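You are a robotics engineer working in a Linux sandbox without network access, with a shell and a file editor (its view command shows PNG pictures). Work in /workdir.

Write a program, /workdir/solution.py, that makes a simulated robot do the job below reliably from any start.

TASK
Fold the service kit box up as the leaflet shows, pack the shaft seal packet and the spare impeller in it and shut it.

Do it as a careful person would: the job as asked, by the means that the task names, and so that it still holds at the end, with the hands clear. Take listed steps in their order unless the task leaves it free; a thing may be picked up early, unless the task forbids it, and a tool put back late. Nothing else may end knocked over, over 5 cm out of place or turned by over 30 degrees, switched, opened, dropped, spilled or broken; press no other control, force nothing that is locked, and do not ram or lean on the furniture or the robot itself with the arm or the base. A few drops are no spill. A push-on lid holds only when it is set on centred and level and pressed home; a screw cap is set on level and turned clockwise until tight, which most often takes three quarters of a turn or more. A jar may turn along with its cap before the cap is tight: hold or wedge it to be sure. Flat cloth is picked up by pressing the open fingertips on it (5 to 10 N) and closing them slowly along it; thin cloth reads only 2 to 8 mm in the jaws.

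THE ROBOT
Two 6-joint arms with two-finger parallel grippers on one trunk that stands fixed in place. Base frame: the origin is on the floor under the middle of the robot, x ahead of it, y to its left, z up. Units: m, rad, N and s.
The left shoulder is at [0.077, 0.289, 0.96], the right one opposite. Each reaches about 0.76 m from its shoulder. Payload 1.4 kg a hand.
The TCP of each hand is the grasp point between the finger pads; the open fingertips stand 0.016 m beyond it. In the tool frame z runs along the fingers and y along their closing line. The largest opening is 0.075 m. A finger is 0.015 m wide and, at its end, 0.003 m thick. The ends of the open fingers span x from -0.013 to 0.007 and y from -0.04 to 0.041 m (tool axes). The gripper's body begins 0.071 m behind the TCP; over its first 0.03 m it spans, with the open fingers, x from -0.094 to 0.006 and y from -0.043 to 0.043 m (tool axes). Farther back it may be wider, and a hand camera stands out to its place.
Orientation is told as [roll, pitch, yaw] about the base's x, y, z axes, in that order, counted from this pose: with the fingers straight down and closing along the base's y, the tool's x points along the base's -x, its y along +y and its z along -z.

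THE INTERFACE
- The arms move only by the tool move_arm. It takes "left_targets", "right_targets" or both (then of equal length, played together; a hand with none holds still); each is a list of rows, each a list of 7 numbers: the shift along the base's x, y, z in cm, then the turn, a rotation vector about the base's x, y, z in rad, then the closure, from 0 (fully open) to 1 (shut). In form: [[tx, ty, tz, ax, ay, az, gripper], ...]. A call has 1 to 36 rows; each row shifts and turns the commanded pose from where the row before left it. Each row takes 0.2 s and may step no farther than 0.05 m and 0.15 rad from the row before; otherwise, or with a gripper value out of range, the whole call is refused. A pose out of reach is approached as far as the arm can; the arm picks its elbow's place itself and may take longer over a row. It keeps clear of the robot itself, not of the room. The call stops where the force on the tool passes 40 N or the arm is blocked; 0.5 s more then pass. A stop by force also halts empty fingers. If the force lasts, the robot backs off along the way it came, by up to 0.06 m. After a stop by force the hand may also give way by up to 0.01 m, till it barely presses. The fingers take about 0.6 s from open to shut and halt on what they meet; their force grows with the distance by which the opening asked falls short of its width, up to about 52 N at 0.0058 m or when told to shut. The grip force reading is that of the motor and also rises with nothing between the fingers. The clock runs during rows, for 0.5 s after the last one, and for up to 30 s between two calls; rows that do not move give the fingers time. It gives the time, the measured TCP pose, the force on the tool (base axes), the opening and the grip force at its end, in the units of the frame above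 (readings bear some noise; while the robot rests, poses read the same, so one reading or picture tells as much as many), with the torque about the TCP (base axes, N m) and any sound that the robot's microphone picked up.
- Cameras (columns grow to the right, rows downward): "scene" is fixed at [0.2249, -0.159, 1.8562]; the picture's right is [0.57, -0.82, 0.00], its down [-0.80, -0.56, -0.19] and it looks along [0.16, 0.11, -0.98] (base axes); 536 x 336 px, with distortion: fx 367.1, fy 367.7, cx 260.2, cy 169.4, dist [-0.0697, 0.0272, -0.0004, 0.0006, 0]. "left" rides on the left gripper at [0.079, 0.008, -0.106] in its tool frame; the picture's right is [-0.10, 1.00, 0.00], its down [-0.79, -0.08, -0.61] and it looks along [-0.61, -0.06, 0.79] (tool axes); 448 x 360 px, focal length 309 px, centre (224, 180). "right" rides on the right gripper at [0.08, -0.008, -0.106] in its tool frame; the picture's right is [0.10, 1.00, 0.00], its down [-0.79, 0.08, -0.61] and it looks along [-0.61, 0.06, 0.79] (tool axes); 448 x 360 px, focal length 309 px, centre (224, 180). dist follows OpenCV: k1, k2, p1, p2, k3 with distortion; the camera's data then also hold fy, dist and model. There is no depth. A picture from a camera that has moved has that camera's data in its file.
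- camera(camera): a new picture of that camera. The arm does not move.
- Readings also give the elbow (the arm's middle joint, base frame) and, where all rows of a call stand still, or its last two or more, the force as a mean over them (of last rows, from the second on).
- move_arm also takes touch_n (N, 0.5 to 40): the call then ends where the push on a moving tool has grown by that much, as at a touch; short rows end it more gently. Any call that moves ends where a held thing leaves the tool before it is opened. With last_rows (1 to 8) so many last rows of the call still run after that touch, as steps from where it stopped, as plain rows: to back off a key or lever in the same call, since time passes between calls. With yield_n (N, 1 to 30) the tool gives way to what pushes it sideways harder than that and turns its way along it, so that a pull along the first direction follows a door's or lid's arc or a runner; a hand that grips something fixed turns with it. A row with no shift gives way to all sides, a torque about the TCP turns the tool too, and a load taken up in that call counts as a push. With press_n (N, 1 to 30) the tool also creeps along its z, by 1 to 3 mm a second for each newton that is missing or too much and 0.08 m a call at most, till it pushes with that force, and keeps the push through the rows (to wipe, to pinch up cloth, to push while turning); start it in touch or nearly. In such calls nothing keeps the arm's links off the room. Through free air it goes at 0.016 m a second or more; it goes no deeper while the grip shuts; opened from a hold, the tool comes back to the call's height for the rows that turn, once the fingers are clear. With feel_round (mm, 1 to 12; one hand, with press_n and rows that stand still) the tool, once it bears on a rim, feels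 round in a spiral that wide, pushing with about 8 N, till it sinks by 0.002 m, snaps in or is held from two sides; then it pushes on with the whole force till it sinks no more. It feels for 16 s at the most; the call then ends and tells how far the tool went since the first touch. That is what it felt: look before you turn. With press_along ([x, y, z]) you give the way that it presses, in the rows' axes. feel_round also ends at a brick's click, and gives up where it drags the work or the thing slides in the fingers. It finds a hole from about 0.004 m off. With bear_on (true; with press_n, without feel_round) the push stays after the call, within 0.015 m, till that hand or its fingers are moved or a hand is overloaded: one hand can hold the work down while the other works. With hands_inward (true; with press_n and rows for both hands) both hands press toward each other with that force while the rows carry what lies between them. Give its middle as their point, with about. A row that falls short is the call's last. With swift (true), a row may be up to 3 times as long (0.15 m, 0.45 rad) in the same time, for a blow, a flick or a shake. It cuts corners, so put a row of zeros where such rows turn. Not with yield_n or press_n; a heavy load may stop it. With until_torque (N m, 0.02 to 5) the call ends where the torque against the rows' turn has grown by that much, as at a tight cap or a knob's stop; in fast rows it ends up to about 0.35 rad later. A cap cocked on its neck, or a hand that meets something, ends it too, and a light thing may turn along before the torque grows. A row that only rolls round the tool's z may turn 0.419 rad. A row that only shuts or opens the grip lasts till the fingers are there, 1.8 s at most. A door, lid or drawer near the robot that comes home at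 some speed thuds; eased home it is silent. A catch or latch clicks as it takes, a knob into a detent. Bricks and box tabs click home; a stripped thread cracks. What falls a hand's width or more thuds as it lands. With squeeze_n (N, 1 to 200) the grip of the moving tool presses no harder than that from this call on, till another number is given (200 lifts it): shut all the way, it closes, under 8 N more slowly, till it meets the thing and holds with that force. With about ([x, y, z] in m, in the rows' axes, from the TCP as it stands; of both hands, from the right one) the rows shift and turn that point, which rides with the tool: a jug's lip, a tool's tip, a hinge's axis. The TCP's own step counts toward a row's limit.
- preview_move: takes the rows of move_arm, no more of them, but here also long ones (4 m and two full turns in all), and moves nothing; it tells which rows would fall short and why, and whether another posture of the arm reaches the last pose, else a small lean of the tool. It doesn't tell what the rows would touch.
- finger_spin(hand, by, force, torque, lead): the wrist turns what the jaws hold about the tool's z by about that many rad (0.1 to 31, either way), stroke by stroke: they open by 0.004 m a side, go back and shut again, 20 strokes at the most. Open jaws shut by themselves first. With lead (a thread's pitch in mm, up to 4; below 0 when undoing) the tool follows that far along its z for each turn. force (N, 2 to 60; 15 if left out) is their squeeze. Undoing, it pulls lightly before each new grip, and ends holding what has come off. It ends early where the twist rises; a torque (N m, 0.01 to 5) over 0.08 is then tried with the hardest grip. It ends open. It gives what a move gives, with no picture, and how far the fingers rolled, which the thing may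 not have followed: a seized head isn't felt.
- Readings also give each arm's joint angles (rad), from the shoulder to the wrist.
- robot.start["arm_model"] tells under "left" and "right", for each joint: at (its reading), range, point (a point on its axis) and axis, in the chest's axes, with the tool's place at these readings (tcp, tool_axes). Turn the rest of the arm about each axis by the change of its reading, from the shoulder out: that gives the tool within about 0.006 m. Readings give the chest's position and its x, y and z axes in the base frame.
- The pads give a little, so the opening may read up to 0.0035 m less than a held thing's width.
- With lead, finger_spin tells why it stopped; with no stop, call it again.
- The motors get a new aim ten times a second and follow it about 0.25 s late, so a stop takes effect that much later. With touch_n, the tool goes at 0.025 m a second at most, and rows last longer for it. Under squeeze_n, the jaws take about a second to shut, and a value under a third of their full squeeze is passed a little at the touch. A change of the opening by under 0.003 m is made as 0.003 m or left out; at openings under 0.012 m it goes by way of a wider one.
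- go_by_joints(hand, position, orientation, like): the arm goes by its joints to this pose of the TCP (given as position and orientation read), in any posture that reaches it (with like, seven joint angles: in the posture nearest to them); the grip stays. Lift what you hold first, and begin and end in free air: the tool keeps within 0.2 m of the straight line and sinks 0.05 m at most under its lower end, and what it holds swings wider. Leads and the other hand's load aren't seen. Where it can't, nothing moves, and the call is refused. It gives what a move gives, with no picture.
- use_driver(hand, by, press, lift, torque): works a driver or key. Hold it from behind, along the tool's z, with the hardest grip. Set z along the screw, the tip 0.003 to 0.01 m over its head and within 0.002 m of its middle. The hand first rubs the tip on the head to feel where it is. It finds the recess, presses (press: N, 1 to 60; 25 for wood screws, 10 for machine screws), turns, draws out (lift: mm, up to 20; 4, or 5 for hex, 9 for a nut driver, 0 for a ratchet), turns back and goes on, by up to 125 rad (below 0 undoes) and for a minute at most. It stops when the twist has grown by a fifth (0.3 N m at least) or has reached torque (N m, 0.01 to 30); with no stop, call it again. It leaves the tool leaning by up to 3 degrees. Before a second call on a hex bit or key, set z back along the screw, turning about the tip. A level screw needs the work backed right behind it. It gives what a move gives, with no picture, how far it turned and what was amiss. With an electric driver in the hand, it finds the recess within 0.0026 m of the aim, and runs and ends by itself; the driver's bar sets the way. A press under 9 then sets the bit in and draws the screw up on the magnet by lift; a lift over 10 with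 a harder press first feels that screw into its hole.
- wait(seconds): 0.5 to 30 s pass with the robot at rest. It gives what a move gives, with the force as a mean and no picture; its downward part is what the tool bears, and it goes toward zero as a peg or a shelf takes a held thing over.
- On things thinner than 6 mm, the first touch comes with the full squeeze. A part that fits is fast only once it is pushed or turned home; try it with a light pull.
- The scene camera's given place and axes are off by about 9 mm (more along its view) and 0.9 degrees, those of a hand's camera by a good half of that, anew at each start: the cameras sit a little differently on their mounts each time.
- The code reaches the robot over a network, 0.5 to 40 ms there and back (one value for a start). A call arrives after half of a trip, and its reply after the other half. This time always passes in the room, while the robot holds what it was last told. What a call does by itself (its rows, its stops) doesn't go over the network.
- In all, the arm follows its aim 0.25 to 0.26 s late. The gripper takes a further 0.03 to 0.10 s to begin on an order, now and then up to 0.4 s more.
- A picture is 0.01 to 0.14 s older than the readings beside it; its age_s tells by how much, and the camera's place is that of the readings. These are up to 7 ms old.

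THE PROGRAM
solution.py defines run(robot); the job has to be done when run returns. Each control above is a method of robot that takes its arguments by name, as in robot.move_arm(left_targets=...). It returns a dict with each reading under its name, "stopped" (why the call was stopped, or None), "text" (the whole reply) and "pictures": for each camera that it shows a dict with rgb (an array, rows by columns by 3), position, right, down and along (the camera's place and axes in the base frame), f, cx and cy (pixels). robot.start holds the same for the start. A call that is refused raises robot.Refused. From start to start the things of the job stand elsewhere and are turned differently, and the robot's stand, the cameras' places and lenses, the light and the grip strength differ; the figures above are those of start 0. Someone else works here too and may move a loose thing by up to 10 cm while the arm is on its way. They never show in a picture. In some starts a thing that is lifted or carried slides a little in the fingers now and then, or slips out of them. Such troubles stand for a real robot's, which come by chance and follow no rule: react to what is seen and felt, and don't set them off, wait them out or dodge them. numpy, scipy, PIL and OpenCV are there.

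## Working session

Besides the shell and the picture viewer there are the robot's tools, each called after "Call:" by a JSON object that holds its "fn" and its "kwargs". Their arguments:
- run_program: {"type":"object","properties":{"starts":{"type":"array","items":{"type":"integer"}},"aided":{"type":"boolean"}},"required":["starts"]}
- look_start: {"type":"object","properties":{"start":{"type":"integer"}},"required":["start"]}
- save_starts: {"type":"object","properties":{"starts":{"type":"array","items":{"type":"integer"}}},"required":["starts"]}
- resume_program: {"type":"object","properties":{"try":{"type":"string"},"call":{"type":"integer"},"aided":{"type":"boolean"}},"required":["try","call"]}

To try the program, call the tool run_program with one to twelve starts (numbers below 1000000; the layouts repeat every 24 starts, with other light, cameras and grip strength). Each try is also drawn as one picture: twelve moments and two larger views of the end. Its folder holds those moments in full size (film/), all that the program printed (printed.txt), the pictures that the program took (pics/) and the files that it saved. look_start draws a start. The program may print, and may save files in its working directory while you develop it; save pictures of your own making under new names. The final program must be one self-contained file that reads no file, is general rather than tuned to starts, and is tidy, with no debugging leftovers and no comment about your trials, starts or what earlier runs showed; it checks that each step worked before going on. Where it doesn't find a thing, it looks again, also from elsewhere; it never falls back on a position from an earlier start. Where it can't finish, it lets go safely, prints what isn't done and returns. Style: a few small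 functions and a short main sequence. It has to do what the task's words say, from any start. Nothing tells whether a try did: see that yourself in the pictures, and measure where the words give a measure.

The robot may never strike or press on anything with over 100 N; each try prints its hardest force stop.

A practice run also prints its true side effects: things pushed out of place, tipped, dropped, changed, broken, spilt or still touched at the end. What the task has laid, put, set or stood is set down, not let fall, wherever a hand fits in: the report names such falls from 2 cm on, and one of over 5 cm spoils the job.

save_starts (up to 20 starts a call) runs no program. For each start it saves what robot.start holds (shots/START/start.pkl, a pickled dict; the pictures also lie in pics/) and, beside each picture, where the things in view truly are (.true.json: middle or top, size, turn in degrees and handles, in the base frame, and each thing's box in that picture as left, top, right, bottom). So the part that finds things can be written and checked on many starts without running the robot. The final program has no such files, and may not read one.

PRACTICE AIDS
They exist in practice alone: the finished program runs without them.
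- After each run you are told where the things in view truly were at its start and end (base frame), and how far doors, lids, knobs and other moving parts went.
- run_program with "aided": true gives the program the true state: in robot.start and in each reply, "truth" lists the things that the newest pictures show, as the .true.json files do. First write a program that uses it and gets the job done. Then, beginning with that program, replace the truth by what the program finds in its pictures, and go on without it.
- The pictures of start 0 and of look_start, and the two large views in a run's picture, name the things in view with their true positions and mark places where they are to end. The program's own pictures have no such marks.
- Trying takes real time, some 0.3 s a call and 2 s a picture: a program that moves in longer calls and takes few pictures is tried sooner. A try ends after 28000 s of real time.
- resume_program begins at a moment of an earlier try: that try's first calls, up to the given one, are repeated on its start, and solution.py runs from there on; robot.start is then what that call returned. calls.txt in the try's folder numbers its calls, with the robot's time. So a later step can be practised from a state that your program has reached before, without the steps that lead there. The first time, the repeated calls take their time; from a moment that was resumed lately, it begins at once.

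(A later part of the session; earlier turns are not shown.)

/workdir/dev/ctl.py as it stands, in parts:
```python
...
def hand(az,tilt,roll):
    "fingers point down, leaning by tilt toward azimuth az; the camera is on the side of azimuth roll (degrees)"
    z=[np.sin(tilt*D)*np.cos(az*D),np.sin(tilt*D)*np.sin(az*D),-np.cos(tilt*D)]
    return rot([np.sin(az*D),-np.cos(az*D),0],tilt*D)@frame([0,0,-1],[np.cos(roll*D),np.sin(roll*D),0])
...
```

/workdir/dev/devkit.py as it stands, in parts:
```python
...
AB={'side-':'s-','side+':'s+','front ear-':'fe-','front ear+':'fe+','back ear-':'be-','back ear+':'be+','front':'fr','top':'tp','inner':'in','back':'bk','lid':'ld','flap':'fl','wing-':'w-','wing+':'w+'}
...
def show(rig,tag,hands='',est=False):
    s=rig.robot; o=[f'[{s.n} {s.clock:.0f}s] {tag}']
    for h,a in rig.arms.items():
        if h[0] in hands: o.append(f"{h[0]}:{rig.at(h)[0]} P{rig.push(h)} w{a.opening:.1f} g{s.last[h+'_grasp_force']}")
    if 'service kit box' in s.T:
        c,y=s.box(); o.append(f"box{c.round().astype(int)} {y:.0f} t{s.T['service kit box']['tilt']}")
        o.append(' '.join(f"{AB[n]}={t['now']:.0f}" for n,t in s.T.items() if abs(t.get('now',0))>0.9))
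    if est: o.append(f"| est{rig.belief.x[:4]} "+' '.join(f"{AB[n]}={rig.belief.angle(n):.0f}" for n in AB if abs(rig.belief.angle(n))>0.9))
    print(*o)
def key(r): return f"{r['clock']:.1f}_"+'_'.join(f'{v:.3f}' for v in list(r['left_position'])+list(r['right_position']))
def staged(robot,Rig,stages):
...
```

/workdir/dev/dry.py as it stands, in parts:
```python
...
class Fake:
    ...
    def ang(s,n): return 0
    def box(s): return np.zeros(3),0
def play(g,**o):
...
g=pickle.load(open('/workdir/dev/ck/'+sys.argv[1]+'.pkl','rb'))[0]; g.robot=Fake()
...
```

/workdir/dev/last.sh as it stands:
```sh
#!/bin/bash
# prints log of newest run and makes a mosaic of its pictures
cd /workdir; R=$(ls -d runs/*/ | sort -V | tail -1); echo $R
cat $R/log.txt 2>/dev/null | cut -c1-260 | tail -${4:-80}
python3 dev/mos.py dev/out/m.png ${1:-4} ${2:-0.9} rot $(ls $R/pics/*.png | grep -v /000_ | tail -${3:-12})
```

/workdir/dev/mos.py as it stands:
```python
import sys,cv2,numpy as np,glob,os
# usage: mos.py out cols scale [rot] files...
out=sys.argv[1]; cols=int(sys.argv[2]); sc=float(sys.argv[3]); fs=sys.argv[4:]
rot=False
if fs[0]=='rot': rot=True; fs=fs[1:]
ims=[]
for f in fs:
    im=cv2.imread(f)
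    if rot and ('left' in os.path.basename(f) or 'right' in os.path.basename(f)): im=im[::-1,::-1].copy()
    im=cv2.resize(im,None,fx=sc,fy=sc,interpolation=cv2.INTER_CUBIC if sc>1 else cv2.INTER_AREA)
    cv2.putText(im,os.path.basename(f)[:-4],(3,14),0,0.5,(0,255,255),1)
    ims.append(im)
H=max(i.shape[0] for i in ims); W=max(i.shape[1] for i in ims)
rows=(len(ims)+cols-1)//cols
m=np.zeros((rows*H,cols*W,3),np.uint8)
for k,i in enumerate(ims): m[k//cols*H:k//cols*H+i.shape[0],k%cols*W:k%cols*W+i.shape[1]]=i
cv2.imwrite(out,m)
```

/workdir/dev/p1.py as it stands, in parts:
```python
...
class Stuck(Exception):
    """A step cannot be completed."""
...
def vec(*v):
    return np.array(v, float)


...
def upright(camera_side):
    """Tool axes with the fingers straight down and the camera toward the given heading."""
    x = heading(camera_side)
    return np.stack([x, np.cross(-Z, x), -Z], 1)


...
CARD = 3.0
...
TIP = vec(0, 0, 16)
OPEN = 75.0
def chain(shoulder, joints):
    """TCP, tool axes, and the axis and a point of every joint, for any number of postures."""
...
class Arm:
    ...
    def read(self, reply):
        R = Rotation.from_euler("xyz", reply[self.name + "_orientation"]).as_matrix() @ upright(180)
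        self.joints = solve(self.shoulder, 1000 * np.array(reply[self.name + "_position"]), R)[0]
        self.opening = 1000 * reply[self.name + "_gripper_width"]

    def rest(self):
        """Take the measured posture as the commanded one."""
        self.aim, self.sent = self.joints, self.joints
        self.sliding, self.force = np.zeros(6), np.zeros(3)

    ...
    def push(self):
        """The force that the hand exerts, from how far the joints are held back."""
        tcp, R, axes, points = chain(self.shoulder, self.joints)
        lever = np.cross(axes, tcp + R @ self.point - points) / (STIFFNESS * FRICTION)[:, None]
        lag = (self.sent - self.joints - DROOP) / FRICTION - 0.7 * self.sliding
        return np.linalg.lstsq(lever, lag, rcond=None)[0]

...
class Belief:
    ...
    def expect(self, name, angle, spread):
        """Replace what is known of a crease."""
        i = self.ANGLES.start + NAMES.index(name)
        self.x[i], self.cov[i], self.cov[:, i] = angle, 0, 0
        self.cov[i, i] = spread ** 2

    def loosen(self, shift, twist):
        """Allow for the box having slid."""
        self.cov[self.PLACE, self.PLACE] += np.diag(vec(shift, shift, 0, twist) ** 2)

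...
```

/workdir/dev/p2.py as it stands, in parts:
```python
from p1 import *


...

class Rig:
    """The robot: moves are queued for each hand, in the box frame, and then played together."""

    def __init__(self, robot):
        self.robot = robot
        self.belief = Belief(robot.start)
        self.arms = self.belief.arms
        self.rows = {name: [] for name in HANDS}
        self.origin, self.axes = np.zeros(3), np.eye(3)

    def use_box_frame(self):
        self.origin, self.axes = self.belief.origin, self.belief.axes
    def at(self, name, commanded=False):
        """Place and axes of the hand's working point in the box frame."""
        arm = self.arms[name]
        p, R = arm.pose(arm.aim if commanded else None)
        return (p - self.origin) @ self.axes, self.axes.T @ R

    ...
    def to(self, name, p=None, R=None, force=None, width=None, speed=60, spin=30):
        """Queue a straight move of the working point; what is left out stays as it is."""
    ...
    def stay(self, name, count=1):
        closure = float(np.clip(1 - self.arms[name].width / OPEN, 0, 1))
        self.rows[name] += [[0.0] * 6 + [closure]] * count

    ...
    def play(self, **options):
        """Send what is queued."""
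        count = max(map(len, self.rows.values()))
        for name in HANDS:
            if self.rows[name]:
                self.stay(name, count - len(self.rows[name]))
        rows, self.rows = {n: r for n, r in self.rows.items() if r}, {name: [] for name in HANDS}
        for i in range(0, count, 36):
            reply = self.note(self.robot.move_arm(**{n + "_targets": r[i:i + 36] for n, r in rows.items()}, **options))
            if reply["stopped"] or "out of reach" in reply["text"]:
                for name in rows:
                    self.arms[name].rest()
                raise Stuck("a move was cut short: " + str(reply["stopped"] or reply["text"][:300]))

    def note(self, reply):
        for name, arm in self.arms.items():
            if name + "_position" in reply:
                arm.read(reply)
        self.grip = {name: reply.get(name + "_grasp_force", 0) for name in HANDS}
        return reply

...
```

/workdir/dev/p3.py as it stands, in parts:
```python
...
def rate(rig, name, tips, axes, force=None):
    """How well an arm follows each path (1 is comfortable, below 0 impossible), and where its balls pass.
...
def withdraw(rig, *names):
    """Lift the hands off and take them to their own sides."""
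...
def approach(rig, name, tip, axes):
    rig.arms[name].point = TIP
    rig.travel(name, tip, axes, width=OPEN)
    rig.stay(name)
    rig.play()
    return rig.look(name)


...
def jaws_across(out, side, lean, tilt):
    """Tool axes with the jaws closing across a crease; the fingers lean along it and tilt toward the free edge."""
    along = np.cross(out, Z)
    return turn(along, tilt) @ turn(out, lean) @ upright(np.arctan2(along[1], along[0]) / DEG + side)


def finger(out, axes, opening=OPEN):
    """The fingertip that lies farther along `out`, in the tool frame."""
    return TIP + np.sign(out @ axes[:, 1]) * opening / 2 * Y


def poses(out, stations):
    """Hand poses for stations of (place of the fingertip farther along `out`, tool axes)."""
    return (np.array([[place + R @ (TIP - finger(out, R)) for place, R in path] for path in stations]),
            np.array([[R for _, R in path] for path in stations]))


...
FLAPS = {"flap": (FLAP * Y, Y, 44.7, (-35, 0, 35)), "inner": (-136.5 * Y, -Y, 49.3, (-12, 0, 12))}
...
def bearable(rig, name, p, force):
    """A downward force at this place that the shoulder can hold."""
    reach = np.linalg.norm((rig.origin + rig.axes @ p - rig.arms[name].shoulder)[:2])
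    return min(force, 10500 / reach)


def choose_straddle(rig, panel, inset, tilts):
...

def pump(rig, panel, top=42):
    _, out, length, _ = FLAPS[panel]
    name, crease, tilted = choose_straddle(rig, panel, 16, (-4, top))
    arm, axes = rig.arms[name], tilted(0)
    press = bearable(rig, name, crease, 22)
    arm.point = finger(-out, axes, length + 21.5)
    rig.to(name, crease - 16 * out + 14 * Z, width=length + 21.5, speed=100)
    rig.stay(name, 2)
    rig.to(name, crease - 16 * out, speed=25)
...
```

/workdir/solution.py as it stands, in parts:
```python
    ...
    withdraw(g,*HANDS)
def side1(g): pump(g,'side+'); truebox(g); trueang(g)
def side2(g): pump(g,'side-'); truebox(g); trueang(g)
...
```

Call:
{"fn": "resume_program", "kwargs": {"try": "030_start21", "call": 32, "aided": true}}

```text
start 21: the program ran to its end; ended at 78 s after 7 calls; force stops 0; side effects: kit box is still touched; picture: runs/049_start21/film.png
truly, at the start (base frame, m): service kit box middle [0.501, 0.055, 0.741], turned 19.0 degrees; shaft seal packet middle [0.767, -0.179, 0.749], turned -83.0 degrees; service kit box inside top [0.5, 0.056, 0.743], turned 19.0 degrees; spare impeller middle [0.632, -0.221, 0.748], turned -42.0 degrees; service kit box lid flap middle [0.407, 0.334, 0.741], turned to 0.0 degrees (shut 90.0, open 0.0); service kit box left front ear middle [0.426, -0.079, 0.741], turned to -0.0 degrees (shut 90.0, open 0.0); service kit box lid middle [0.436, 0.245, 0.741], turned to 0.0 degrees (shut 90.0, open 0.0); service kit box left side middle [0.393, 0.018, 0.741], turned to -0.0 degrees (shut 90.0, open 0.0); service kit box left lid wing middle [0.339, 0.216, 0.741], turned to 0.0 degrees (shut 90.0, open 0.0);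 service kit box right lid wing middle [0.532, 0.281, 0.741], turned to 0.0 degrees (shut 90.0, open 0.0); service kit box inner wall middle [0.552, -0.1, 0.741], turned to -0.0 degrees (shut 90.0, open 0.0); service kit box wall top middle [0.543, -0.072, 0.741], turned to -0.0 degrees (shut 90.0, open 0.0); service kit box front wall middle [0.534, -0.043, 0.741], turned to -0.0 degrees (shut 90.0, open 0.0); service kit box left back ear middle [0.361, 0.116, 0.741], turned to 0.0 degrees (shut 90.0, open 0.0); service kit box back wall middle [0.468, 0.152, 0.741], turned to -0.0 degrees (shut 90.0, open 0.0); service kit box right back ear middle [0.575, 0.188, 0.741], turned to 0.0 degrees (shut 90.0, open 0.0)
truly, at the end (base frame, m): service kit box middle [0.453, 0.078, 0.741], turned 18.0 degrees; shaft seal packet middle [0.767, -0.179, 0.749], turned -83.0 degrees; service kit box inside top [0.453, 0.08, 0.743], turned 18.0 degrees; spare impeller middle [0.632, -0.221, 0.748], turned -42.0 degrees; service kit box right side middle [0.561, 0.114, 0.742], turned to 0.3 degrees (shut 90.0, open 0.0); service kit box right back ear middle [0.528, 0.211, 0.742], turned to 0.2 degrees (shut 90.0, open 0.0); service kit box right front ear middle [0.593, 0.017, 0.742], turned to 0.3 degrees (shut 90.0, open 0.0); service kit box back wall middle [0.421, 0.176, 0.742], turned to 0.1 degrees (shut 90.0, open 0.0); service kit box front wall middle [0.486, -0.02, 0.742], turned to 0.3 degrees (shut 90.0, open 0.0); service kit box wall top middle [0.495, -0.048, 0.742], turned to 0.5 degrees (shut 90.0, open 0.0); service kit box inner wall middle [0.505, -0.076, 0.742], turned to -0.0 degrees (shut 90.0, open 0.0); service kit box left side middle [0.346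, 0.043, 0.742], turned to 0.2 degrees (shut 90.0, open 0.0); service kit box right lid wing middle [0.486, 0.305, 0.742], turned to 0.2 degrees (shut 90.0, open 0.0); service kit box left back ear middle [0.314, 0.14, 0.742], turned to 0.0 degrees (shut 90.0, open 0.0); service kit box lid middle [0.39, 0.269, 0.742], turned to -0.1 degrees (shut 90.0, open 0.0); service kit box left front ear middle [0.379, -0.054, 0.742], turned to 0.0 degrees (shut 90.0, open 0.0)
truly, parts that move: service kit box lid flap turns from 90 (shut) to 0 (open) degrees: 0 at the start, 0 to 0 on the way, 0 at the end; service kit box left front ear turns from 90 (shut) to 0 (open) degrees: -0 at the start, -0 to -0 on the way, 0 at the end; service kit box lid turns from 90 (shut) to 0 (open) degrees: 0 at the start, -0.2 to 0 on the way, -0.1 at the end; service kit box left side turns from 90 (shut) to 0 (open) degrees: -0 at the start, -0 to 0.2 on the way, 0.2 at the end; service kit box left lid wing turns from 90 (shut) to 0 (open) degrees: 0 at the start, 0 to 0.3 on the way, 0.3 at the end; service kit box right lid wing turns from 90 (shut) to 0 (open) degrees: 0 at the start, 0 to 0.2 on the way, 0.2 at the end; service kit box inner wall turns from 90 (shut) to 0 (open) degrees: -0 at the start, -0 to -0 on the way, -0 at the end; service kit box wall top turns from 90 (shut) to 0 (open) degrees: -0 at the start, -0 to 0.6 on the way, 0.5 at the end
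```

```bash
cd /workdir; dev/last.sh 2>&1 | grep -v '^    \|^  File'
```

```text
runs/049_start21/
resume (np.float64(0.00040000000000001146), '/workdir/dev/ck/030_start21_drag.key')
straddle side+ left (0, 180, -24) 0.9027740343767726 0.9666666666666667
[36 66s] pinched 20 l:[71.9  3.6  2.1] P[  0.1   0.6 -17.1] w69.9 g6.7 box[447  76 741] 19 t0 
[38 76s] tilted l:[ 55.4   6.4 -14.6] P[  6.1   0.4 -25.2] w0.0 g36.8 box[452  79 741] 18 t0 
   ! 39 ['stopped in row 4 (left hand): the arm was blocked (hand on something outside); the commanded pose is now the measured one']
Traceback (most recent call last):
p1.Stuck: a move was cut short: stopped in row 4 (left hand): the arm was blocked (hand on something outside); the commanded pose is now the measured one

[39 78s] failed l:[71.7  1.6 -2.2] P[ 0.  -0.   0.1] w25.0 g0.0 r:[-256.2 -332.9  190.3] P[ 0.3 -0.1 -2.4] w75.0 g0.1 box[453  78 741] 18 t0  | est[449.   63.8 742.7  17.2] 
```

```bash
cd /workdir; cp solution.py dev/sol_base.py; python3 - <<'E'
s=open('solution.py').read()
s=s[:s.index('def side1')]+'''
def trial(g,panel,name,side,lean,d,sq,press,t0,tilts,spin=6):
    crease,out,length,_=FLAPS[panel]; arm=g.arms[name]
    tilted=lambda t: jaws_across(out,side,lean,t)
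    tips,axes=poses(-out,[[(crease-d*out+up*Z,tilted(t)) for up,t in ((60,t0),(0,t0),(0,tilts[-1]))]])
    if rate(g,name,tips,axes,vec(0,-press,-press)[:,None]*Z)[0][0]<0.1: return
    arm.point=TIP; g.to(name,g.at(name,True)[0]*[1,1,0]+80*Z,speed=100)
    approach(g,name,tips[0,0],axes[0,0]); axes=tilted(0)
    crease=crease+(CARD+6*abs(axes[2,0]))*Z
    arm.point=finger(-out,axes,length+d+6)
    g.to(name,crease-d*out+14*Z,width=length+d+6,speed=100); g.stay(name,2)
    g.to(name,crease-d*out,speed=25); g.to(name,force=-press*Z); g.play(squeeze_n=sq)
    arm.point=finger(-out,axes,length+d); g.to(name,crease-d*out,width=0); g.stay(name,6); g.play()
    def st(): return f"{g.robot.ang(panel):.0f}/{arm.opening-length:.1f}/{g.grip[name]:.0f}"
    o=[st()]
    for t in tilts:
        g.to(name,R=tilted(t),spin=spin); g.play(); o.append(st())
        if g.robot.ang(panel)<1.0 and t>4: break
    arm.width=OPEN; g.stay(name,4); g.play()
    g.to(name,R=tilted(0),force=0*Z); g.to(name,g.at(name,True)[0]+40*Z); g.play(); g.belief.loosen(4,1.5)
    print(panel,'ax',round(axes[2,0],2),'d',d,'sq',sq,'P',press,'t0',t0,'|',*o,'rest',g.robot.ang(panel))
def test(g):
    for panel,name in (('side+','left'),('flap','left'),('side-','left')):
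        for d,sq,press in ((5,8,16),(5,14,16)):
            for lean in (-24,-12,0,12,24):
                for side in (0,180): trial(g,panel,name,side,lean,d,sq,press,-4,(0,4,8,12))
def run(robot): staged(robot,Rig,[calib,drag,test])
'''
open('solution.py','w').write(s)
E
python3 dev/dry.py 030_start21_drag test | cut -c1-60
```

```text
side+ ax -0.41 d 5 sq 8 P 16 t0 -4 | 0/6.5/9 0/6.5/9 0/6.5/9
side+ ax -0.41 d 5 sq 14 P 16 t0 -4 | 0/6.5/9 0/6.5/9 0/6.5/
flap ax -0.41 d 5 sq 8 P 16 t0 -4 | 0/15.3/9 0/15.3/9 0/15.3
flap ax -0.21 d 5 sq 8 P 16 t0 -4 | 0/15.3/9 0/15.3/9 0/15.3
flap ax 0.0 d 5 sq 8 P 16 t0 -4 | 0/15.3/9 0/15.3/9 0/15.3/9
flap ax 0.21 d 5 sq 8 P 16 t0 -4 | 0/15.3/9 0/15.3/9 0/15.3/
flap ax 0.41 d 5 sq 8 P 16 t0 -4 | 0/15.3/9 0/15.3/9 0/15.3/
flap ax -0.41 d 5 sq 14 P 16 t0 -4 | 0/15.3/9 0/15.3/9 0/15.
flap ax -0.21 d 5 sq 14 P 16 t0 -4 | 0/15.3/9 0/15.3/9 0/15.
flap ax 0.0 d 5 sq 14 P 16 t0 -4 | 0/15.3/9 0/15.3/9 0/15.3/
flap ax 0.21 d 5 sq 14 P 16 t0 -4 | 0/15.3/9 0/15.3/9 0/15.3
flap ax 0.41 d 5 sq 14 P 16 t0 -4 | 0/15.3/9 0/15.3/9 0/15.3
side- ax 0.21 d 5 sq 8 P 16 t0 -4 | 0/6.5/9 0/6.5/9 0/6.5/9 
side- ax 0.0 d 5 sq 8 P 16 t0 -4 | 0/6.5/9 0/6.5/9 0/6.5/9 0
side- ax -0.21 d 5 sq 8 P 16 t0 -4 | 0/6.5/9 0/6.5/9 0/6.5/9
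side- ax -0.41 d 5 sq 8 P 16 t0 -4 | 0/6.5/9 0/6.5/9 0/6.5/9
side- ax 0.21 d 5 sq 14 P 16 t0 -4 | 0/6.5/9 0/6.5/9 0/6.5/9
side- ax 0.0 d 5 sq 14 P 16 t0 -4 | 0/6.5/9 0/6.5/9 0/6.5/9 
side- ax -0.21 d 5 sq 14 P 16 t0 -4 | 0/6.5/9 0/6.5/9 0/6.5/
side- ax -0.41 d 5 sq 14 P 16 t0 -4 | 0/6.5/9 0/6.5/9 0/6.5/
== test 0.5
```

Call:
{"fn": "resume_program", "kwargs": {"try": "030_start21", "call": 32, "aided": true}}

```text
start 21: the program ran to its end; ended at 100 s after 21 calls; force stops 0; side effects: none; picture: runs/050_start21/film.png
truly, at the start (base frame, m): service kit box middle [0.501, 0.055, 0.741], turned 19.0 degrees; shaft seal packet middle [0.767, -0.179, 0.749], turned -83.0 degrees; service kit box inside top [0.5, 0.056, 0.743], turned 19.0 degrees; spare impeller middle [0.632, -0.221, 0.748], turned -42.0 degrees; service kit box lid flap middle [0.407, 0.334, 0.741], turned to 0.0 degrees (shut 90.0, open 0.0); service kit box left front ear middle [0.426, -0.079, 0.741], turned to -0.0 degrees (shut 90.0, open 0.0); service kit box lid middle [0.436, 0.245, 0.741], turned to 0.0 degrees (shut 90.0, open 0.0); service kit box left side middle [0.393, 0.018, 0.741], turned to -0.0 degrees (shut 90.0, open 0.0); service kit box left lid wing middle [0.339, 0.216, 0.741], turned to 0.0 degrees (shut 90.0, open 0.0); service kit box right lid wing middle [0.532, 0.281, 0.741], turned to 0.0 degrees (shut 90.0, open 0.0); service kit box inner wall middle [0.552, -0.1, 0.741], turned to -0.0 degrees (shut 90.0, open 0.0); service kit box wall top middle [0.543, -0.072, 0.741], turned to -0.0 degrees (shut 90.0, open 0.0); service kit box front wall middle [0.534, -0.043, 0.741], turned to -0.0 degrees (shut 90.0, open 0.0); service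 kit box left back ear middle [0.361, 0.116, 0.741], turned to 0.0 degrees (shut 90.0, open 0.0); service kit box back wall middle [0.468, 0.152, 0.741], turned to -0.0 degrees (shut 90.0, open 0.0); service kit box right back ear middle [0.575, 0.188, 0.741], turned to 0.0 degrees (shut 90.0, open 0.0)
truly, at the end (base frame, m): service kit box middle [0.443, 0.074, 0.741], turned 18.0 degrees; shaft seal packet middle [0.767, -0.179, 0.749], turned -83.0 degrees; service kit box inside top [0.442, 0.076, 0.743], turned 18.0 degrees; spare impeller middle [0.632, -0.221, 0.748], turned -42.0 degrees; service kit box lid flap middle [0.351, 0.355, 0.742], turned to 0.0 degrees (shut 90.0, open 0.0); service kit box lid middle [0.38, 0.266, 0.741], turned to -0.0 degrees (shut 90.0, open 0.0); service kit box left lid wing middle [0.282, 0.237, 0.742], turned to 0.3 degrees (shut 90.0, open 0.0); service kit box right lid wing middle [0.476, 0.301, 0.742], turned to 0.2 degrees (shut 90.0, open 0.0); service kit box back wall middle [0.411, 0.173, 0.741], turned to 0.0 degrees (shut 90.0, open 0.0); service kit box left back ear middle [0.303, 0.137, 0.742], turned to 0.0 degrees (shut 90.0, open 0.0); service kit box right back ear middle [0.518, 0.207, 0.742], turned to 0.2 degrees (shut 90.0, open 0.0); service kit box left side middle [0.335, 0.039, 0.742], turned to 0.1 degrees (shut 90.0, open 0.0); service kit box right side middle [0.55, 0.11, 0.742], turned to 0.0 degrees (shut 90.0, open 0.0); service kit box left front ear middle [0.367, -0.058, 0.742], turned to 0.0 degrees (shut 90.0, open 0.0); service kit box inner wall middle [0.493, -0.08, 0.742], turned to -0.0 degrees (shut 90.0, open 0.0); service kit box wall top middle [0.484, -0.052, 0.742],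 turned to 0.5 degrees (shut 90.0, open 0.0)
truly, parts that move: service kit box lid flap turns from 90 (shut) to 0 (open) degrees: 0 at the start, 0 to 0 on the way, 0 at the end; service kit box left front ear turns from 90 (shut) to 0 (open) degrees: -0 at the start, -0 to -0 on the way, 0 at the end; service kit box lid turns from 90 (shut) to 0 (open) degrees: 0 at the start, -0.1 to 0 on the way, -0 at the end; service kit box left side turns from 90 (shut) to 0 (open) degrees: -0 at the start, -0 to 0.1 on the way, 0.1 at the end; service kit box left lid wing turns from 90 (shut) to 0 (open) degrees: 0 at the start, 0 to 0.3 on the way, 0.3 at the end; service kit box right lid wing turns from 90 (shut) to 0 (open) degrees: 0 at the start, 0 to 0.2 on the way, 0.2 at the end; service kit box inner wall turns from 90 (shut) to 0 (open) degrees: -0 at the start, -0 to -0 on the way, -0 at the end; service kit box wall top turns from 90 (shut) to 0 (open) degrees: -0 at the start, -0 to 0.6 on the way, 0.5 at the end
```

```bash
cd /workdir; dev/last.sh 2>&1 | grep -v '^    \|^  File'
```

```text
runs/050_start21/
resume (np.float64(0.00040000000000001146), '/workdir/dev/ck/030_start21_drag.key')
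side+ ax -0.41 d 5 sq 8 P 16 t0 -4 | 0/5.1/6 3/5.1/5 7/1.9/6 0/-11.9/0 rest 0.1
side+ ax -0.41 d 5 sq 14 P 16 t0 -4 | 1/-7.0/9 4/-8.5/9 0/-25.6/0 0/-53.5/45 rest 0.0
   ! 53 ["left hand out of reach, approached as far as the arm can: row 14 (row 14: the arm would meet the robot's body; short by 0.005 m and 0.017 rad)"]
Traceback (most recent call last):
p1.Stuck: a move was cut short: clock: 100.4
left_position: [0.3381, 0.3549, 0.7546]
left_orientation: [0.005, -0.372, 0.28]
left_contact_force: [-0.9, -3.3, 22.7]
left_ft_torque: [0.44, 0.14, 0.09]
left_gripper_width: 0.0566
left_grasp_force: 0.2
left_joint angles: [-0.185, 0.33, 0.0, 2.503, -0.063, 1.609, 0.087]
left_elbow: [0.1

[53 100s] failed l:[ -3.8 267.5   5.9] P[ 0.2 -0.1 -0.7] w56.6 g0.2 r:[-256.2 -338.7  190.1] P[ 0.3 -0.1 -2.1] w75.0 g0.1 box[443  74 741] 18 t0  | est[446.8  69.  742.4  17.1] 
```

```bash
cd /workdir; python3 - <<'E'
s=open('dev/p2.py').read()
s=s.replace('''            if reply["stopped"] or "out of reach" in reply["text"]:
                for name in rows:
                    self.arms[name].rest()
                raise Stuck("a move was cut short: " + str(reply["stopped"] or reply["text"][:300]))
''','''            if reply["stopped"]:
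                for name in rows:
                    self.arms[name].rest()
                raise Stuck("a move was cut short: " + reply["stopped"])
            for metres, radians in re.findall(r"short by ([\\d.]+) m and ([\\d.]+) rad", reply["text"]):
                self.adrift.update(rows)
                if float(metres) > 0.02 or float(radians) > 0.06:
                    raise Stuck("a move fell short")

    def resync(self, name):
        """In free air, make the commanded pose a known one again."""
        arm = self.arms[name]
        tcp, R = chain(arm.shoulder, arm.joints)[:2]
        orientation = Rotation.from_matrix(R @ upright(180).T).as_euler("xyz")
        arm.rest()
        self.note(self.robot.go_by_joints(hand=name, position=list(tcp / 1000), orientation=list(orientation)))
        self.adrift.discard(name)
''').replace("from p1 import *","from p1 import *\nimport re").replace("class Rig:\n    \"\"\"The robot: moves are queued for each hand, in the box frame, and then played together.\"\"\"\n","class Rig:\n    \"\"\"The robot: moves are queued for each hand, in the box frame, and then played together.\"\"\"\n    adrift = set()\n")
open('dev/p2.py','w').write(s)
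s=open('solution.py').read()
s=s[:s.index('def trial')]+'''
def trial(g,panel,name,side,lean,d,sq,press,t0,tilts,spin=6):
    crease,out,length,_=FLAPS[panel]; arm=g.arms[name]
    tilted=lambda t: jaws_across(out,side,lean,t)
    tips,axes=poses(-out,[[(crease-d*out+up*Z,tilted(t)) for up,t in ((60,t0),(0,t0),(0,tilts[-1]))]])
    if rate(g,name,tips,axes,vec(0,-press,-press)[:,None]*Z)[0][0]<0.3: return
    arm.point=TIP; g.to(name,g.at(name,True)[0]*[1,1,0]+80*Z,speed=100); g.play()
    if name in g.adrift: g.resync(name)
    approach(g,name,tips[0,0],axes[0,0]); axes=tilted(0)
    crease=crease+(CARD+6*abs(axes[2,0]))*Z
    arm.point=finger(-out,axes,length+16)
    g.to(name,crease-10*out+14*Z,width=length+16,speed=100); g.stay(name,2)
    g.to(name,crease-10*out,speed=25); g.to(name,force=-press*Z); g.play(squeeze_n=sq)
    for w,dd in ((12,10),(8,8),(d,d)):
        arm.point=finger(-out,axes,length+w); g.to(name,crease-dd*out,width=length+w); g.stay(name,2)
    g.stay(name,3); g.play()
    def st(): return f"{g.robot.ang(panel):.0f}/{arm.opening-length:.1f}/{g.grip[name]:.0f}"
    o=[st()]
    for t in tilts:
        g.to(name,R=tilted(t),spin=spin); g.play(); o.append(st())
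        if g.robot.ang(panel)<1.0 and t>4: break
    g.to(name,R=tilted(0),spin=60); arm.width=OPEN; g.stay(name,4); g.play()
    g.to(name,force=0*Z); g.to(name,g.at(name,True)[0]+40*Z); g.play(); g.belief.loosen(4,1.5)
    print(panel,'ax',round(axes[2,0],2),'d',d,'sq',sq,'P',press,'t0',t0,'|',*o,'rest',g.robot.ang(panel))
def test(g):
    for panel,name in (('side+','left'),('side-','left'),('wing+','left'),('inner','right')):
        if name=='right': withdraw(g,'left')
        for d,sq,press in ((3,20,18),):
            for lean in (-24,-12,0,12,24):
                for side in (0,180):
                    try: trial(g,panel,name,side,lean,d,sq,press,-4,(2,8,14))
                    except Stuck as e: print(e); g.to(name,g.at(name,True)[0]+40*Z,force=0*Z); g.play()
def run(robot): staged(robot,Rig,[calib,drag,test])
'''
open('solution.py','w').write(s)
E
python3 dev/dry.py 030_start21_drag test | cut -c1-40 | wc -l
```

```text
17
```

Call:
{"fn": "resume_program", "kwargs": {"try": "030_start21", "call": 32, "aided": true}}

```text
start 21: the program ran to its end; ended at 415 s after 170 calls; force stops 0; side effects: none; picture: runs/051_start21/film.png
truly, at the start (base frame, m): service kit box middle [0.501, 0.055, 0.741], turned 19.0 degrees; shaft seal packet middle [0.767, -0.179, 0.749], turned -83.0 degrees; service kit box inside top [0.5, 0.056, 0.743], turned 19.0 degrees; spare impeller middle [0.632, -0.221, 0.748], turned -42.0 degrees; service kit box lid flap middle [0.407, 0.334, 0.741], turned to 0.0 degrees (shut 90.0, open 0.0); service kit box left front ear middle [0.426, -0.079, 0.741], turned to -0.0 degrees (shut 90.0, open 0.0); service kit box lid middle [0.436, 0.245, 0.741], turned to 0.0 degrees (shut 90.0, open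 0.0); service kit box left side middle [0.393, 0.018, 0.741], turned to -0.0 degrees (shut 90.0, open 0.0); service kit box left lid wing middle [0.339, 0.216, 0.741], turned to 0.0 degrees (shut 90.0, open 0.0); service kit box right lid wing middle [0.532, 0.281, 0.741], turned to 0.0 degrees (shut 90.0, open 0.0); service kit box inner wall middle [0.552, -0.1, 0.741], turned to -0.0 degrees (shut 90.0, open 0.0); service kit box wall top middle [0.543, -0.072, 0.741], turned to -0.0 degrees (shut 90.0, open 0.0); service kit box front wall middle [0.534, -0.043, 0.741], turned to -0.0 degrees (shut 90.0, open 0.0); service kit box left back ear middle [0.361, 0.116, 0.741], turned to 0.0 degrees (shut 90.0, open 0.0); service kit box back wall middle [0.468, 0.152, 0.741], turned to -0.0 degrees (shut 90.0, open 0.0); service kit box right back ear middle [0.575, 0.188, 0.741], turned to 0.0 degrees (shut 90.0, open 0.0)
truly, at the end (base frame, m): service kit box middle [0.438, 0.067, 0.742], turned 19.0 degrees; shaft seal packet middle [0.767, -0.179, 0.749], turned -83.0 degrees; service kit box inside top [0.437, 0.069, 0.743], turned 19.0 degrees; spare impeller middle [0.632, -0.221, 0.748], turned -42.0 degrees; service kit box inner wall middle [0.49, -0.086, 0.742], turned to 0.4 degrees (shut 90.0, open 0.0); service kit box wall top middle [0.481, -0.058, 0.742], turned to 0.4 degrees (shut 90.0, open 0.0); service kit box front wall middle [0.471, -0.03, 0.742], turned to -0.2 degrees (shut 90.0, open 0.0); service kit box left front ear middle [0.364, -0.066, 0.742], turned to 0.2 degrees (shut 90.0, open 0.0); service kit box right front ear middle [0.578, 0.007, 0.742], turned to 0.1 degrees (shut 90.0, open 0.0); service kit box left side middle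 [0.331, 0.031, 0.742], turned to 0.4 degrees (shut 90.0, open 0.0); service kit box lid flap middle [0.342, 0.346, 0.742], turned to 0.3 degrees (shut 90.0, open 0.0); service kit box right side middle [0.545, 0.104, 0.742], turned to 0.3 degrees (shut 90.0, open 0.0); service kit box left lid wing middle [0.274, 0.228, 0.742], turned to 0.4 degrees (shut 90.0, open 0.0); service kit box lid middle [0.372, 0.258, 0.741], turned to 0.0 degrees (shut 90.0, open 0.0); service kit box right lid wing middle [0.468, 0.294, 0.744], turned to 5.7 degrees (shut 90.0, open 0.0); service kit box back wall middle [0.404, 0.165, 0.741], turned to 0.0 degrees (shut 90.0, open 0.0)
truly, parts that move: service kit box lid flap turns from 90 (shut) to 0 (open) degrees: 0 at the start, 0 to 0.3 on the way, 0.3 at the end; service kit box left front ear turns from 90 (shut) to 0 (open) degrees: -0 at the start, -0 to 0.2 on the way, 0.2 at the end; service kit box lid turns from 90 (shut) to 0 (open) degrees: 0 at the start, -0.1 to 0.1 on the way, 0 at the end; service kit box left side turns from 90 (shut) to 0 (open) degrees: -0 at the start, -0 to 10.1 on the way, 0.4 at the end; service kit box left lid wing turns from 90 (shut) to 0 (open) degrees: 0 at the start, 0 to 0.4 on the way, 0.4 at the end; service kit box right lid wing turns from 90 (shut) to 0 (open) degrees: 0 at the start, 0 to 21.4 on the way, 5.7 at the end; service kit box inner wall turns from 90 (shut) to 0 (open) degrees: -0 at the start, -0 to 10.8 on the way, 0.4 at the end; service kit box wall top turns from 90 (shut) to 0 (open) degrees: -0 at the start, -0 to 7 on the way, 0.4 at the end
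```

```bash
cd /workdir; dev/last.sh 2>&1 | grep -v '^    \|^  File'
```

```text
runs/051_start21/
resume (np.float64(0.00040000000000001146), '/workdir/dev/ck/030_start21_drag.key')
side+ ax -0.41 d 3 sq 20 P 18 t0 -4 | 0/3.1/3 5/3.1/3 0/2.4/0 rest 0.4
side- ax 0.21 d 3 sq 20 P 18 t0 -4 | -0/3.2/1 3/3.2/0 2/2.8/0 2/2.7/0 rest 1.3
side- ax 0.0 d 3 sq 20 P 18 t0 -4 | 1/4.0/0 2/4.0/0 2/3.8/0 2/3.6/0 rest 1.3
side- ax -0.21 d 3 sq 20 P 18 t0 -4 | 1/3.4/4 5/3.3/4 10/3.2/2 0/2.3/0 rest 0.1
side- ax -0.41 d 3 sq 20 P 18 t0 -4 | 0/3.4/2 4/3.3/3 0/2.7/0 rest 0.5
wing+ ax 0.41 d 3 sq 20 P 18 t0 -4 | 0/3.6/4 6/3.5/3 1/2.7/0 1/2.6/0 rest 1.1
wing+ ax -0.41 d 3 sq 20 P 18 t0 -4 | 1/2.9/0 1/2.9/0 1/2.7/0 1/2.5/0 rest 1.1
wing+ ax 0.21 d 3 sq 20 P 18 t0 -4 | 1/2.9/0 2/2.7/0 2/2.6/0 2/2.3/0 rest 1.5
wing+ ax -0.21 d 3 sq 20 P 18 t0 -4 | 1/3.5/6 7/3.5/5 12/3.3/5 0/2.2/0 rest 0.2
wing+ ax 0.0 d 3 sq 20 P 18 t0 -4 | 0/3.3/2 5/3.1/2 1/2.6/0 1/2.3/0 rest 1.4
wing+ ax 0.0 d 3 sq 20 P 18 t0 -4 | 1/4.3/9 8/4.2/8 14/3.8/6 21/3.5/4 rest 6.0
wing+ ax -0.21 d 3 sq 20 P 18 t0 -4 | 6/4.2/4 12/4.0/4 18/3.9/2 5/3.1/0 rest 4.8
wing+ ax 0.21 d 3 sq 20 P 18 t0 -4 | 7/3.8/6 10/3.8/6 14/3.6/5 19/3.4/3 rest 6.5
wing+ ax 0.41 d 3 sq 20 P 18 t0 -4 | 6/4.9/9 12/4.8/8 19/4.4/6 6/3.0/0 rest 5.7
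inner ax 0.0 d 3 sq 20 P 18 t0 -4 | 0/3.7/6 4/3.7/6 8/3.6/4 11/3.5/4 rest 0.1
inner ax -0.21 d 3 sq 20 P 18 t0 -4 | 0/2.4/4 4/2.4/3 8/2.2/3 11/2.0/2 rest 0.4
inner ax -0.41 d 3 sq 20 P 18 t0 -4 | 0/3.5/3 4/3.5/4 7/3.3/2 10/3.3/2 rest 0.4
[202 415s] == test box[438  67 742] 19 t0 w+=6 | est[441.5  56.1 742.6  17.9] 
```

```bash
cd /workdir; python3 - <<'E'
s=open('solution.py').read()
s=s[:s.index('def trial')]+'''
def trial(g,panel,name,side,lean,bias,sq,press,t0,steps,spin=10):
    crease,out,length,_=FLAPS[panel]; arm=g.arms[name]
    tilted=lambda t: jaws_across(out,side,lean,t)
    tips,axes=poses(-out,[[(crease-10*out+up*Z,tilted(t)) for up,t in ((60,t0),(0,t0),(0,20))]])
    if rate(g,name,tips,axes,vec(0,-press,-press)[:,None]*Z)[0][0]<0.3: return
    arm.point=TIP; g.to(name,g.at(name,True)[0]*[1,1,0]+80*Z,speed=100); g.play()
    if name in g.adrift: g.resync(name)
    approach(g,name,tips[0,0],axes[0,0]); axes=tilted(0)
    crease=crease+(CARD+6*abs(axes[2,0]))*Z
    arm.point=finger(-out,axes,length+21.5)
    g.to(name,crease-16*out+14*Z,width=length+21.5,speed=100); g.stay(name,2)
    g.to(name,crease-16*out,speed=25); g.to(name,force=-press*Z); g.play(squeeze_n=sq)
    def st(): return f"{g.robot.ang(panel):.0f}/{arm.opening-length:.1f}/{g.grip[name]:.0f}/{g.push(name)@out:.0f}"
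    o=[]
    for d,t in steps:
        arm.point=finger(-out,axes,length+d); g.to(name,crease-d*out,width=length+d,force=-press*Z-bias*out); g.stay(name,2); g.play(); o.append(st())
        g.to(name,R=tilted(t),spin=spin); g.play(); o.append(st()+' ')
        if g.robot.ang(panel)<2.0 and t>3: break
    g.to(name,R=tilted(0),spin=60); arm.width=OPEN; g.stay(name,4); g.play()
    g.to(name,force=0*Z); g.to(name,g.at(name,True)[0]+40*Z); g.play(); g.belief.loosen(4,1.5)
    print(panel,'ax',round(axes[2,0],2),'b',bias,'|',*o,'rest',g.robot.ang(panel))
def test(g):
    for panel,name in (('side+','left'),('side-','left'),('wing+','left'),('inner','right')):
        if name=='right': withdraw(g,'left')
        for bias in (3,):
            for lean in (-24,-12,0,12,24):
                for side in (0,180):
                    try: trial(g,panel,name,side,lean,bias,30,18,-4,((13,0),(9.8,4),(6.6,8)))
                    except Stuck as e: print(e); g.to(name,g.at(name,True)[0]+40*Z,force=0*Z); g.play()
def run(robot): staged(robot,Rig,[calib,drag,test])
'''
open('solution.py','w').write(s)
E
python3 dev/dry.py 030_start21_drag test | cut -c1-40 | wc -l
```

```text
17
```

Call:
{"fn": "resume_program", "kwargs": {"try": "030_start21", "call": 32, "aided": true}}

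```text
start 21: the program ran to its end; ended at 369 s after 182 calls; force stops 0; side effects: none; picture: runs/052_start21/film.png
truly, at the start (base frame, m): service kit box middle [0.501, 0.055, 0.741], turned 19.0 degrees; shaft seal packet middle [0.767, -0.179, 0.749], turned -83.0 degrees; service kit box inside top [0.5, 0.056, 0.743], turned 19.0 degrees; spare impeller middle [0.632, -0.221, 0.748], turned -42.0 degrees; service kit box lid flap middle [0.407, 0.334, 0.741], turned to 0.0 degrees (shut 90.0, open 0.0); service kit box left front ear middle [0.426, -0.079, 0.741], turned to -0.0 degrees (shut 90.0, open 0.0); service kit box lid middle [0.436, 0.245, 0.741], turned to 0.0 degrees (shut 90.0, open 0.0); service kit box left side middle [0.393, 0.018, 0.741], turned to -0.0 degrees (shut 90.0, open 0.0); service kit box left lid wing middle [0.339, 0.216, 0.741], turned to 0.0 degrees (shut 90.0, open 0.0); service kit box right lid wing middle [0.532, 0.281, 0.741], turned to 0.0 degrees (shut 90.0, open 0.0); service kit box inner wall middle [0.552, -0.1, 0.741], turned to -0.0 degrees (shut 90.0, open 0.0); service kit box wall top middle [0.543, -0.072, 0.741], turned to -0.0 degrees (shut 90.0, open 0.0); service kit box front wall middle [0.534, -0.043, 0.741], turned to -0.0 degrees (shut 90.0, open 0.0); service kit box left back ear middle [0.361, 0.116, 0.741], turned to 0.0 degrees (shut 90.0, open 0.0); service kit box back wall middle [0.468, 0.152, 0.741], turned to -0.0 degrees (shut 90.0, open 0.0); service kit box right back ear middle [0.575, 0.188, 0.741], turned to 0.0 degrees (shut 90.0, open 0.0)
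truly, at the end (base frame, m): service kit box middle [0.437, 0.068, 0.742], turned 20.0 degrees; shaft seal packet middle [0.767, -0.179, 0.749], turned -83.0 degrees; service kit box inside top [0.437, 0.07, 0.743], turned 20.0 degrees; spare impeller middle [0.632, -0.221, 0.748], turned -42.0 degrees; service kit box inner wall middle [0.493, -0.085, 0.743], turned to 0.6 degrees (shut 90.0, open 0.0); service kit box wall top middle [0.483, -0.057, 0.742], turned to 1.4 degrees (shut 90.0, open 0.0); service kit box front wall middle [0.473, -0.029, 0.742], turned to -0.1 degrees (shut 90.0, open 0.0); service kit box left front ear middle [0.366, -0.067, 0.742], turned to 0.1 degrees (shut 90.0, open 0.0); service kit box right front ear middle [0.578, 0.01, 0.742], turned to 0.1 degrees (shut 90.0, open 0.0); service kit box left side middle [0.331, 0.029, 0.742], turned to 0.4 degrees (shut 90.0, open 0.0); service kit box lid flap middle [0.336, 0.345, 0.742], turned to 0.3 degrees (shut 90.0, open 0.0); service kit box right side middle [0.543, 0.107, 0.742], turned to 0.2 degrees (shut 90.0, open 0.0); service kit box lid middle [0.368, 0.257, 0.741], turned to 0.0 degrees (shut 90.0, open 0.0); service kit box left lid wing middle [0.271, 0.225, 0.742], turned to 0.7 degrees (shut 90.0, open 0.0); service kit box right lid wing middle [0.463, 0.295, 0.742], turned to 0.2 degrees (shut 90.0, open 0.0); service kit box back wall middle [0.402, 0.165, 0.741], turned to 0.0 degrees (shut 90.0, open 0.0)
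truly, parts that move: service kit box lid flap turns from 90 (shut) to 0 (open) degrees: 0 at the start, 0 to 0.3 on the way, 0.3 at the end; service kit box left front ear turns from 90 (shut) to 0 (open) degrees: -0 at the start, -0 to 0.2 on the way, 0.1 at the end; service kit box lid turns from 90 (shut) to 0 (open) degrees: 0 at the start, -0.2 to 0.2 on the way, 0 at the end; service kit box left side turns from 90 (shut) to 0 (open) degrees: -0 at the start, -0 to 10.6 on the way, 0.4 at the end; service kit box left lid wing turns from 90 (shut) to 0 (open) degrees: 0 at the start, 0 to 0.8 on the way, 0.7 at the end; service kit box right lid wing turns from 90 (shut) to 0 (open) degrees: 0 at the start, 0 to 12.9 on the way, 0.2 at the end; service kit box inner wall turns from 90 (shut) to 0 (open) degrees: -0 at the start, -0.3 to 5.6 on the way, 0.6 at the end; service kit box wall top turns from 90 (shut) to 0 (open) degrees: -0 at the start, -0 to 5.8 on the way, 1.4 at the end
```

```bash
cd /workdir; dev/last.sh 2>&1 | grep -v '^    \|^  File'
```

```text
runs/052_start21/
resume (np.float64(0.00040000000000001146), '/workdir/dev/ck/030_start21_drag.key')
side+ ax -0.41 b 3 | 0/14.4/5/-3 3/14.1/4/-3  3/10.9/4/-3 7/10.7/3/-3  7/7.5/5/-3 10/7.3/4/-3  rest 0.4
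side- ax 0.21 b 3 | 0/13.5/3/-3 0/12.5/0/-4  0/11.2/10/-4 4/11.2/10/-4  5/7.9/9/-4 9/7.6/9/-3  rest 0.5
side- ax 0.0 b 3 | 0/13.7/4/-3 2/13.5/3/-4  2/11.1/10/-4 7/11.0/10/-4  7/8.5/9/-4 11/8.2/8/-3  rest 0.3
side- ax -0.21 b 3 | 0/13.5/4/-3 0/12.5/0/-4  0/11.8/14/-4 1/9.2/0/-3  rest 1.1
side- ax -0.41 b 3 | 1/13.5/4/-3 3/12.5/0/-4  3/11.8/13/-4 7/11.6/12/-4  6/7.5/5/-4 10/7.3/4/-3  rest 0.7
wing+ ax 0.41 b 3 | 0/14.0/9/-3 4/13.7/6/-3  4/11.2/9/-4 9/11.1/8/-3  8/7.9/5/-4 2/6.9/0/-3  rest 0.3
wing+ ax -0.41 b 3 | 0/13.1/2/-3 0/12.5/0/-3  -0/9.2/0/-3 0/9.1/0/-3  rest 0.2
wing+ ax 0.21 b 3 | 0/14.4/8/-4 5/14.2/7/-4  4/11.7/9/-4 9/11.4/8/-4  9/7.7/8/-4 13/7.5/7/-3  rest 0.4
wing+ ax -0.21 b 3 | 0/13.8/2/-3 0/13.0/0/-3  0/9.8/0/-3 0/9.8/0/-3  rest 0.2
wing+ ax 0.0 b 3 | 0/13.0/0/-4 0/12.7/0/-4  0/9.5/0/-3 0/9.4/0/-4  rest 0.2
wing+ ax 0.0 b 3 | 0/15.0/10/-3 5/14.7/9/-3  4/10.7/6/-3 8/10.5/5/-3  1/6.2/0/-3 1/6.1/0/-3  rest 1.0
wing+ ax -0.21 b 3 | 1/13.7/2/-4 1/13.0/0/-4  0/9.8/0/-3 0/9.6/0/-3  rest 0.2
wing+ ax 0.21 b 3 | 0/14.8/8/-3 5/14.7/7/-3  3/10.7/6/-3 2/9.4/0/-3  rest 1.5
wing+ ax 0.41 b 3 | 2/15.2/11/-3 4/15.1/10/-2  5/11.4/8/-3 9/11.2/7/-3  8/7.3/6/-3 12/7.1/5/-2  rest 0.2
inner ax -0.21 b 3 | -0/14.0/6/-3 1/14.0/5/-4  1/11.5/9/-3 3/11.4/8/-3  3/7.5/7/-3 5/7.4/6/-3  rest 0.7
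inner ax -0.41 b 3 | 1/13.6/4/-2 1/12.8/0/-3  2/11.4/9/-3 4/11.3/8/-3  4/7.3/5/-3 6/7.1/4/-3  rest 0.6
[214 369s] == test box[437  68 742] 20 t0 tp=1 | est[441.9  56.  742.7  19. ] 
```

```bash
cd /workdir; python3 - <<'E'
s=open('dev/p3.py').read()
s=s[:s.index('def pump(')]+'''def pinch(rig, panel, top=40):
    """Pin the card inside a crease with one finger, squeeze the flap's edge with the other, and tilt the hand."""
    _, out, length, _ = FLAPS[panel]
    name, crease, tilted = choose_straddle(rig, panel, 14, (-4, top))
    arm, axes = rig.arms[name], tilted(0)
    press = bearable(rig, name, crease, 22)
    arm.point = finger(-out, axes, length + 21)
    rig.to(name, crease - 14 * out + 14 * Z, width=length + 21, speed=100)
    rig.stay(name, 2)
    rig.to(name, crease - 14 * out, speed=25)
    rig.to(name, force=-press * Z)
    rig.play(squeeze_n=press / 2.2)
    arm.point = finger(-out, axes, length + 14)
    rig.to(name, crease - 14 * out, width=0, force=-press * Z - 4 * out)
    rig.stay(name, 5)
    rig.play()
    rig.debug(f"pinched {press:.0f}", name)
    arm.point = finger(out, axes, arm.opening)
    edge = rig.at(name)[0] * [1, 1, 0] + crease[2] * Z
    opening = arm.width = arm.opening - rig.grip[name] / 4.7
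    for degrees in (14, 23, 32, top):
        arm.point = finger(-out, axes, opening)
        rig.to(name, edge - opening * out, width=opening)
        rig.stay(name)
        rig.to(name, R=tilted(degrees), spin=25)
        rig.play(squeeze_n=200)
        rig.debug(f"tilted {degrees}", name)
        if rig.grip[name] < 1 and degrees > 14:
            break
        opening -= 3.2
    else:
        rig.stay(name, 30)
        rig.play()
    held = rig.grip[name] > 1
    rig.to(name, R=tilted(15), width=OPEN)
    rig.to(name, force=np.zeros(3))
    arm.point = TIP
    rig.to(name, rig.at(name, True)[0] + 70 * Z)
    rig.play()
    rig.belief.loosen(4, 1.5)
    rig.belief.expect(panel, 28 if held else 5, 6)
    rig.debug("released", name)
    return held
'''
open('dev/p3.py','w').write(s)
s=open('dev/devkit.py').read()
s=s.replace('''    if 'service kit box' in s.T:
        c,y=s.box(); o.append(f"box{c.round().astype(int)} {y:.0f} t{s.T['service kit box']['tilt']}")
        o.append(' '.join(f"{AB[n]}={t['now']:.0f}" for n,t in s.T.items() if abs(t.get('now',0))>0.9))''','''    if 'service kit box' in s.T:
        c,y=s.box(); b=np.r_[c,y,s.T['service kit box']['tilt']]; old=s.__dict__.setdefault('old',{})
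        if est or np.abs(b-old.get('b',0)).max()>2.5: o.append(f"box{c.round().astype(int)} {y:.0f} t{b[4]:.0f}"); old['b']=b
        for n,t in s.T.items():
            if 'now' in t and (abs(t['now']-old.get(n,0))>1 or est and abs(t['now'])>1.5): o.append(f"{AB[n]}={t['now']:.0f}"); old[n]=t['now']''')
s=s.replace('''o.append(f"{h[0]}:{rig.at(h)[0]} P{rig.push(h)} w{a.opening:.1f} g{s.last[h+'_grasp_force']}")''','''o.append(f"{h[0]}:"+'%.0f,%.0f,%.0f'%tuple(rig.at(h)[0])+' P%.0f,%.0f,%.0f'%tuple(rig.push(h))+f" w{a.opening:.1f} g{s.last[h+'_grasp_force']:.0f}")''').replace("[f'[{s.n} {s.clock:.0f}s] {tag}']","[f'{s.n} {tag}']")
open('dev/devkit.py','w').write(s)
s=open('dev/sol_base.py').read()
s=s[:s.index('def side1')]+'''def test(g):
    for p in ('side+','side-','wing+','wing-','flap','inner'):
        for k in range(3):
            try:
                if pinch(g,p): break
            except Stuck as e: print(e); withdraw(g,*HANDS)
        withdraw(g,*HANDS)
        for h in list(g.adrift): g.resync(h)
def run(robot): staged(robot,Rig,[calib,drag,test])
'''
open('solution.py','w').write(s)
E
python3 dev/dry.py 030_start21_drag test
```

```text
straddle side+ left (50, 180, -18) 0.9011096787749442 1
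straddle side- left (0, 0, 12) 0.9156744095756908 1
straddle wing+ left (0, 180, 0) 0.8809184269095984 1
straddle wing- left (0, 0, 0) 0.8759378052497038 1
straddle flap left (0, 180, 0) 0.9365631859466802 1
straddle inner right (-12, 0, 12) 0.958999620003362 1
== test 0.5
```

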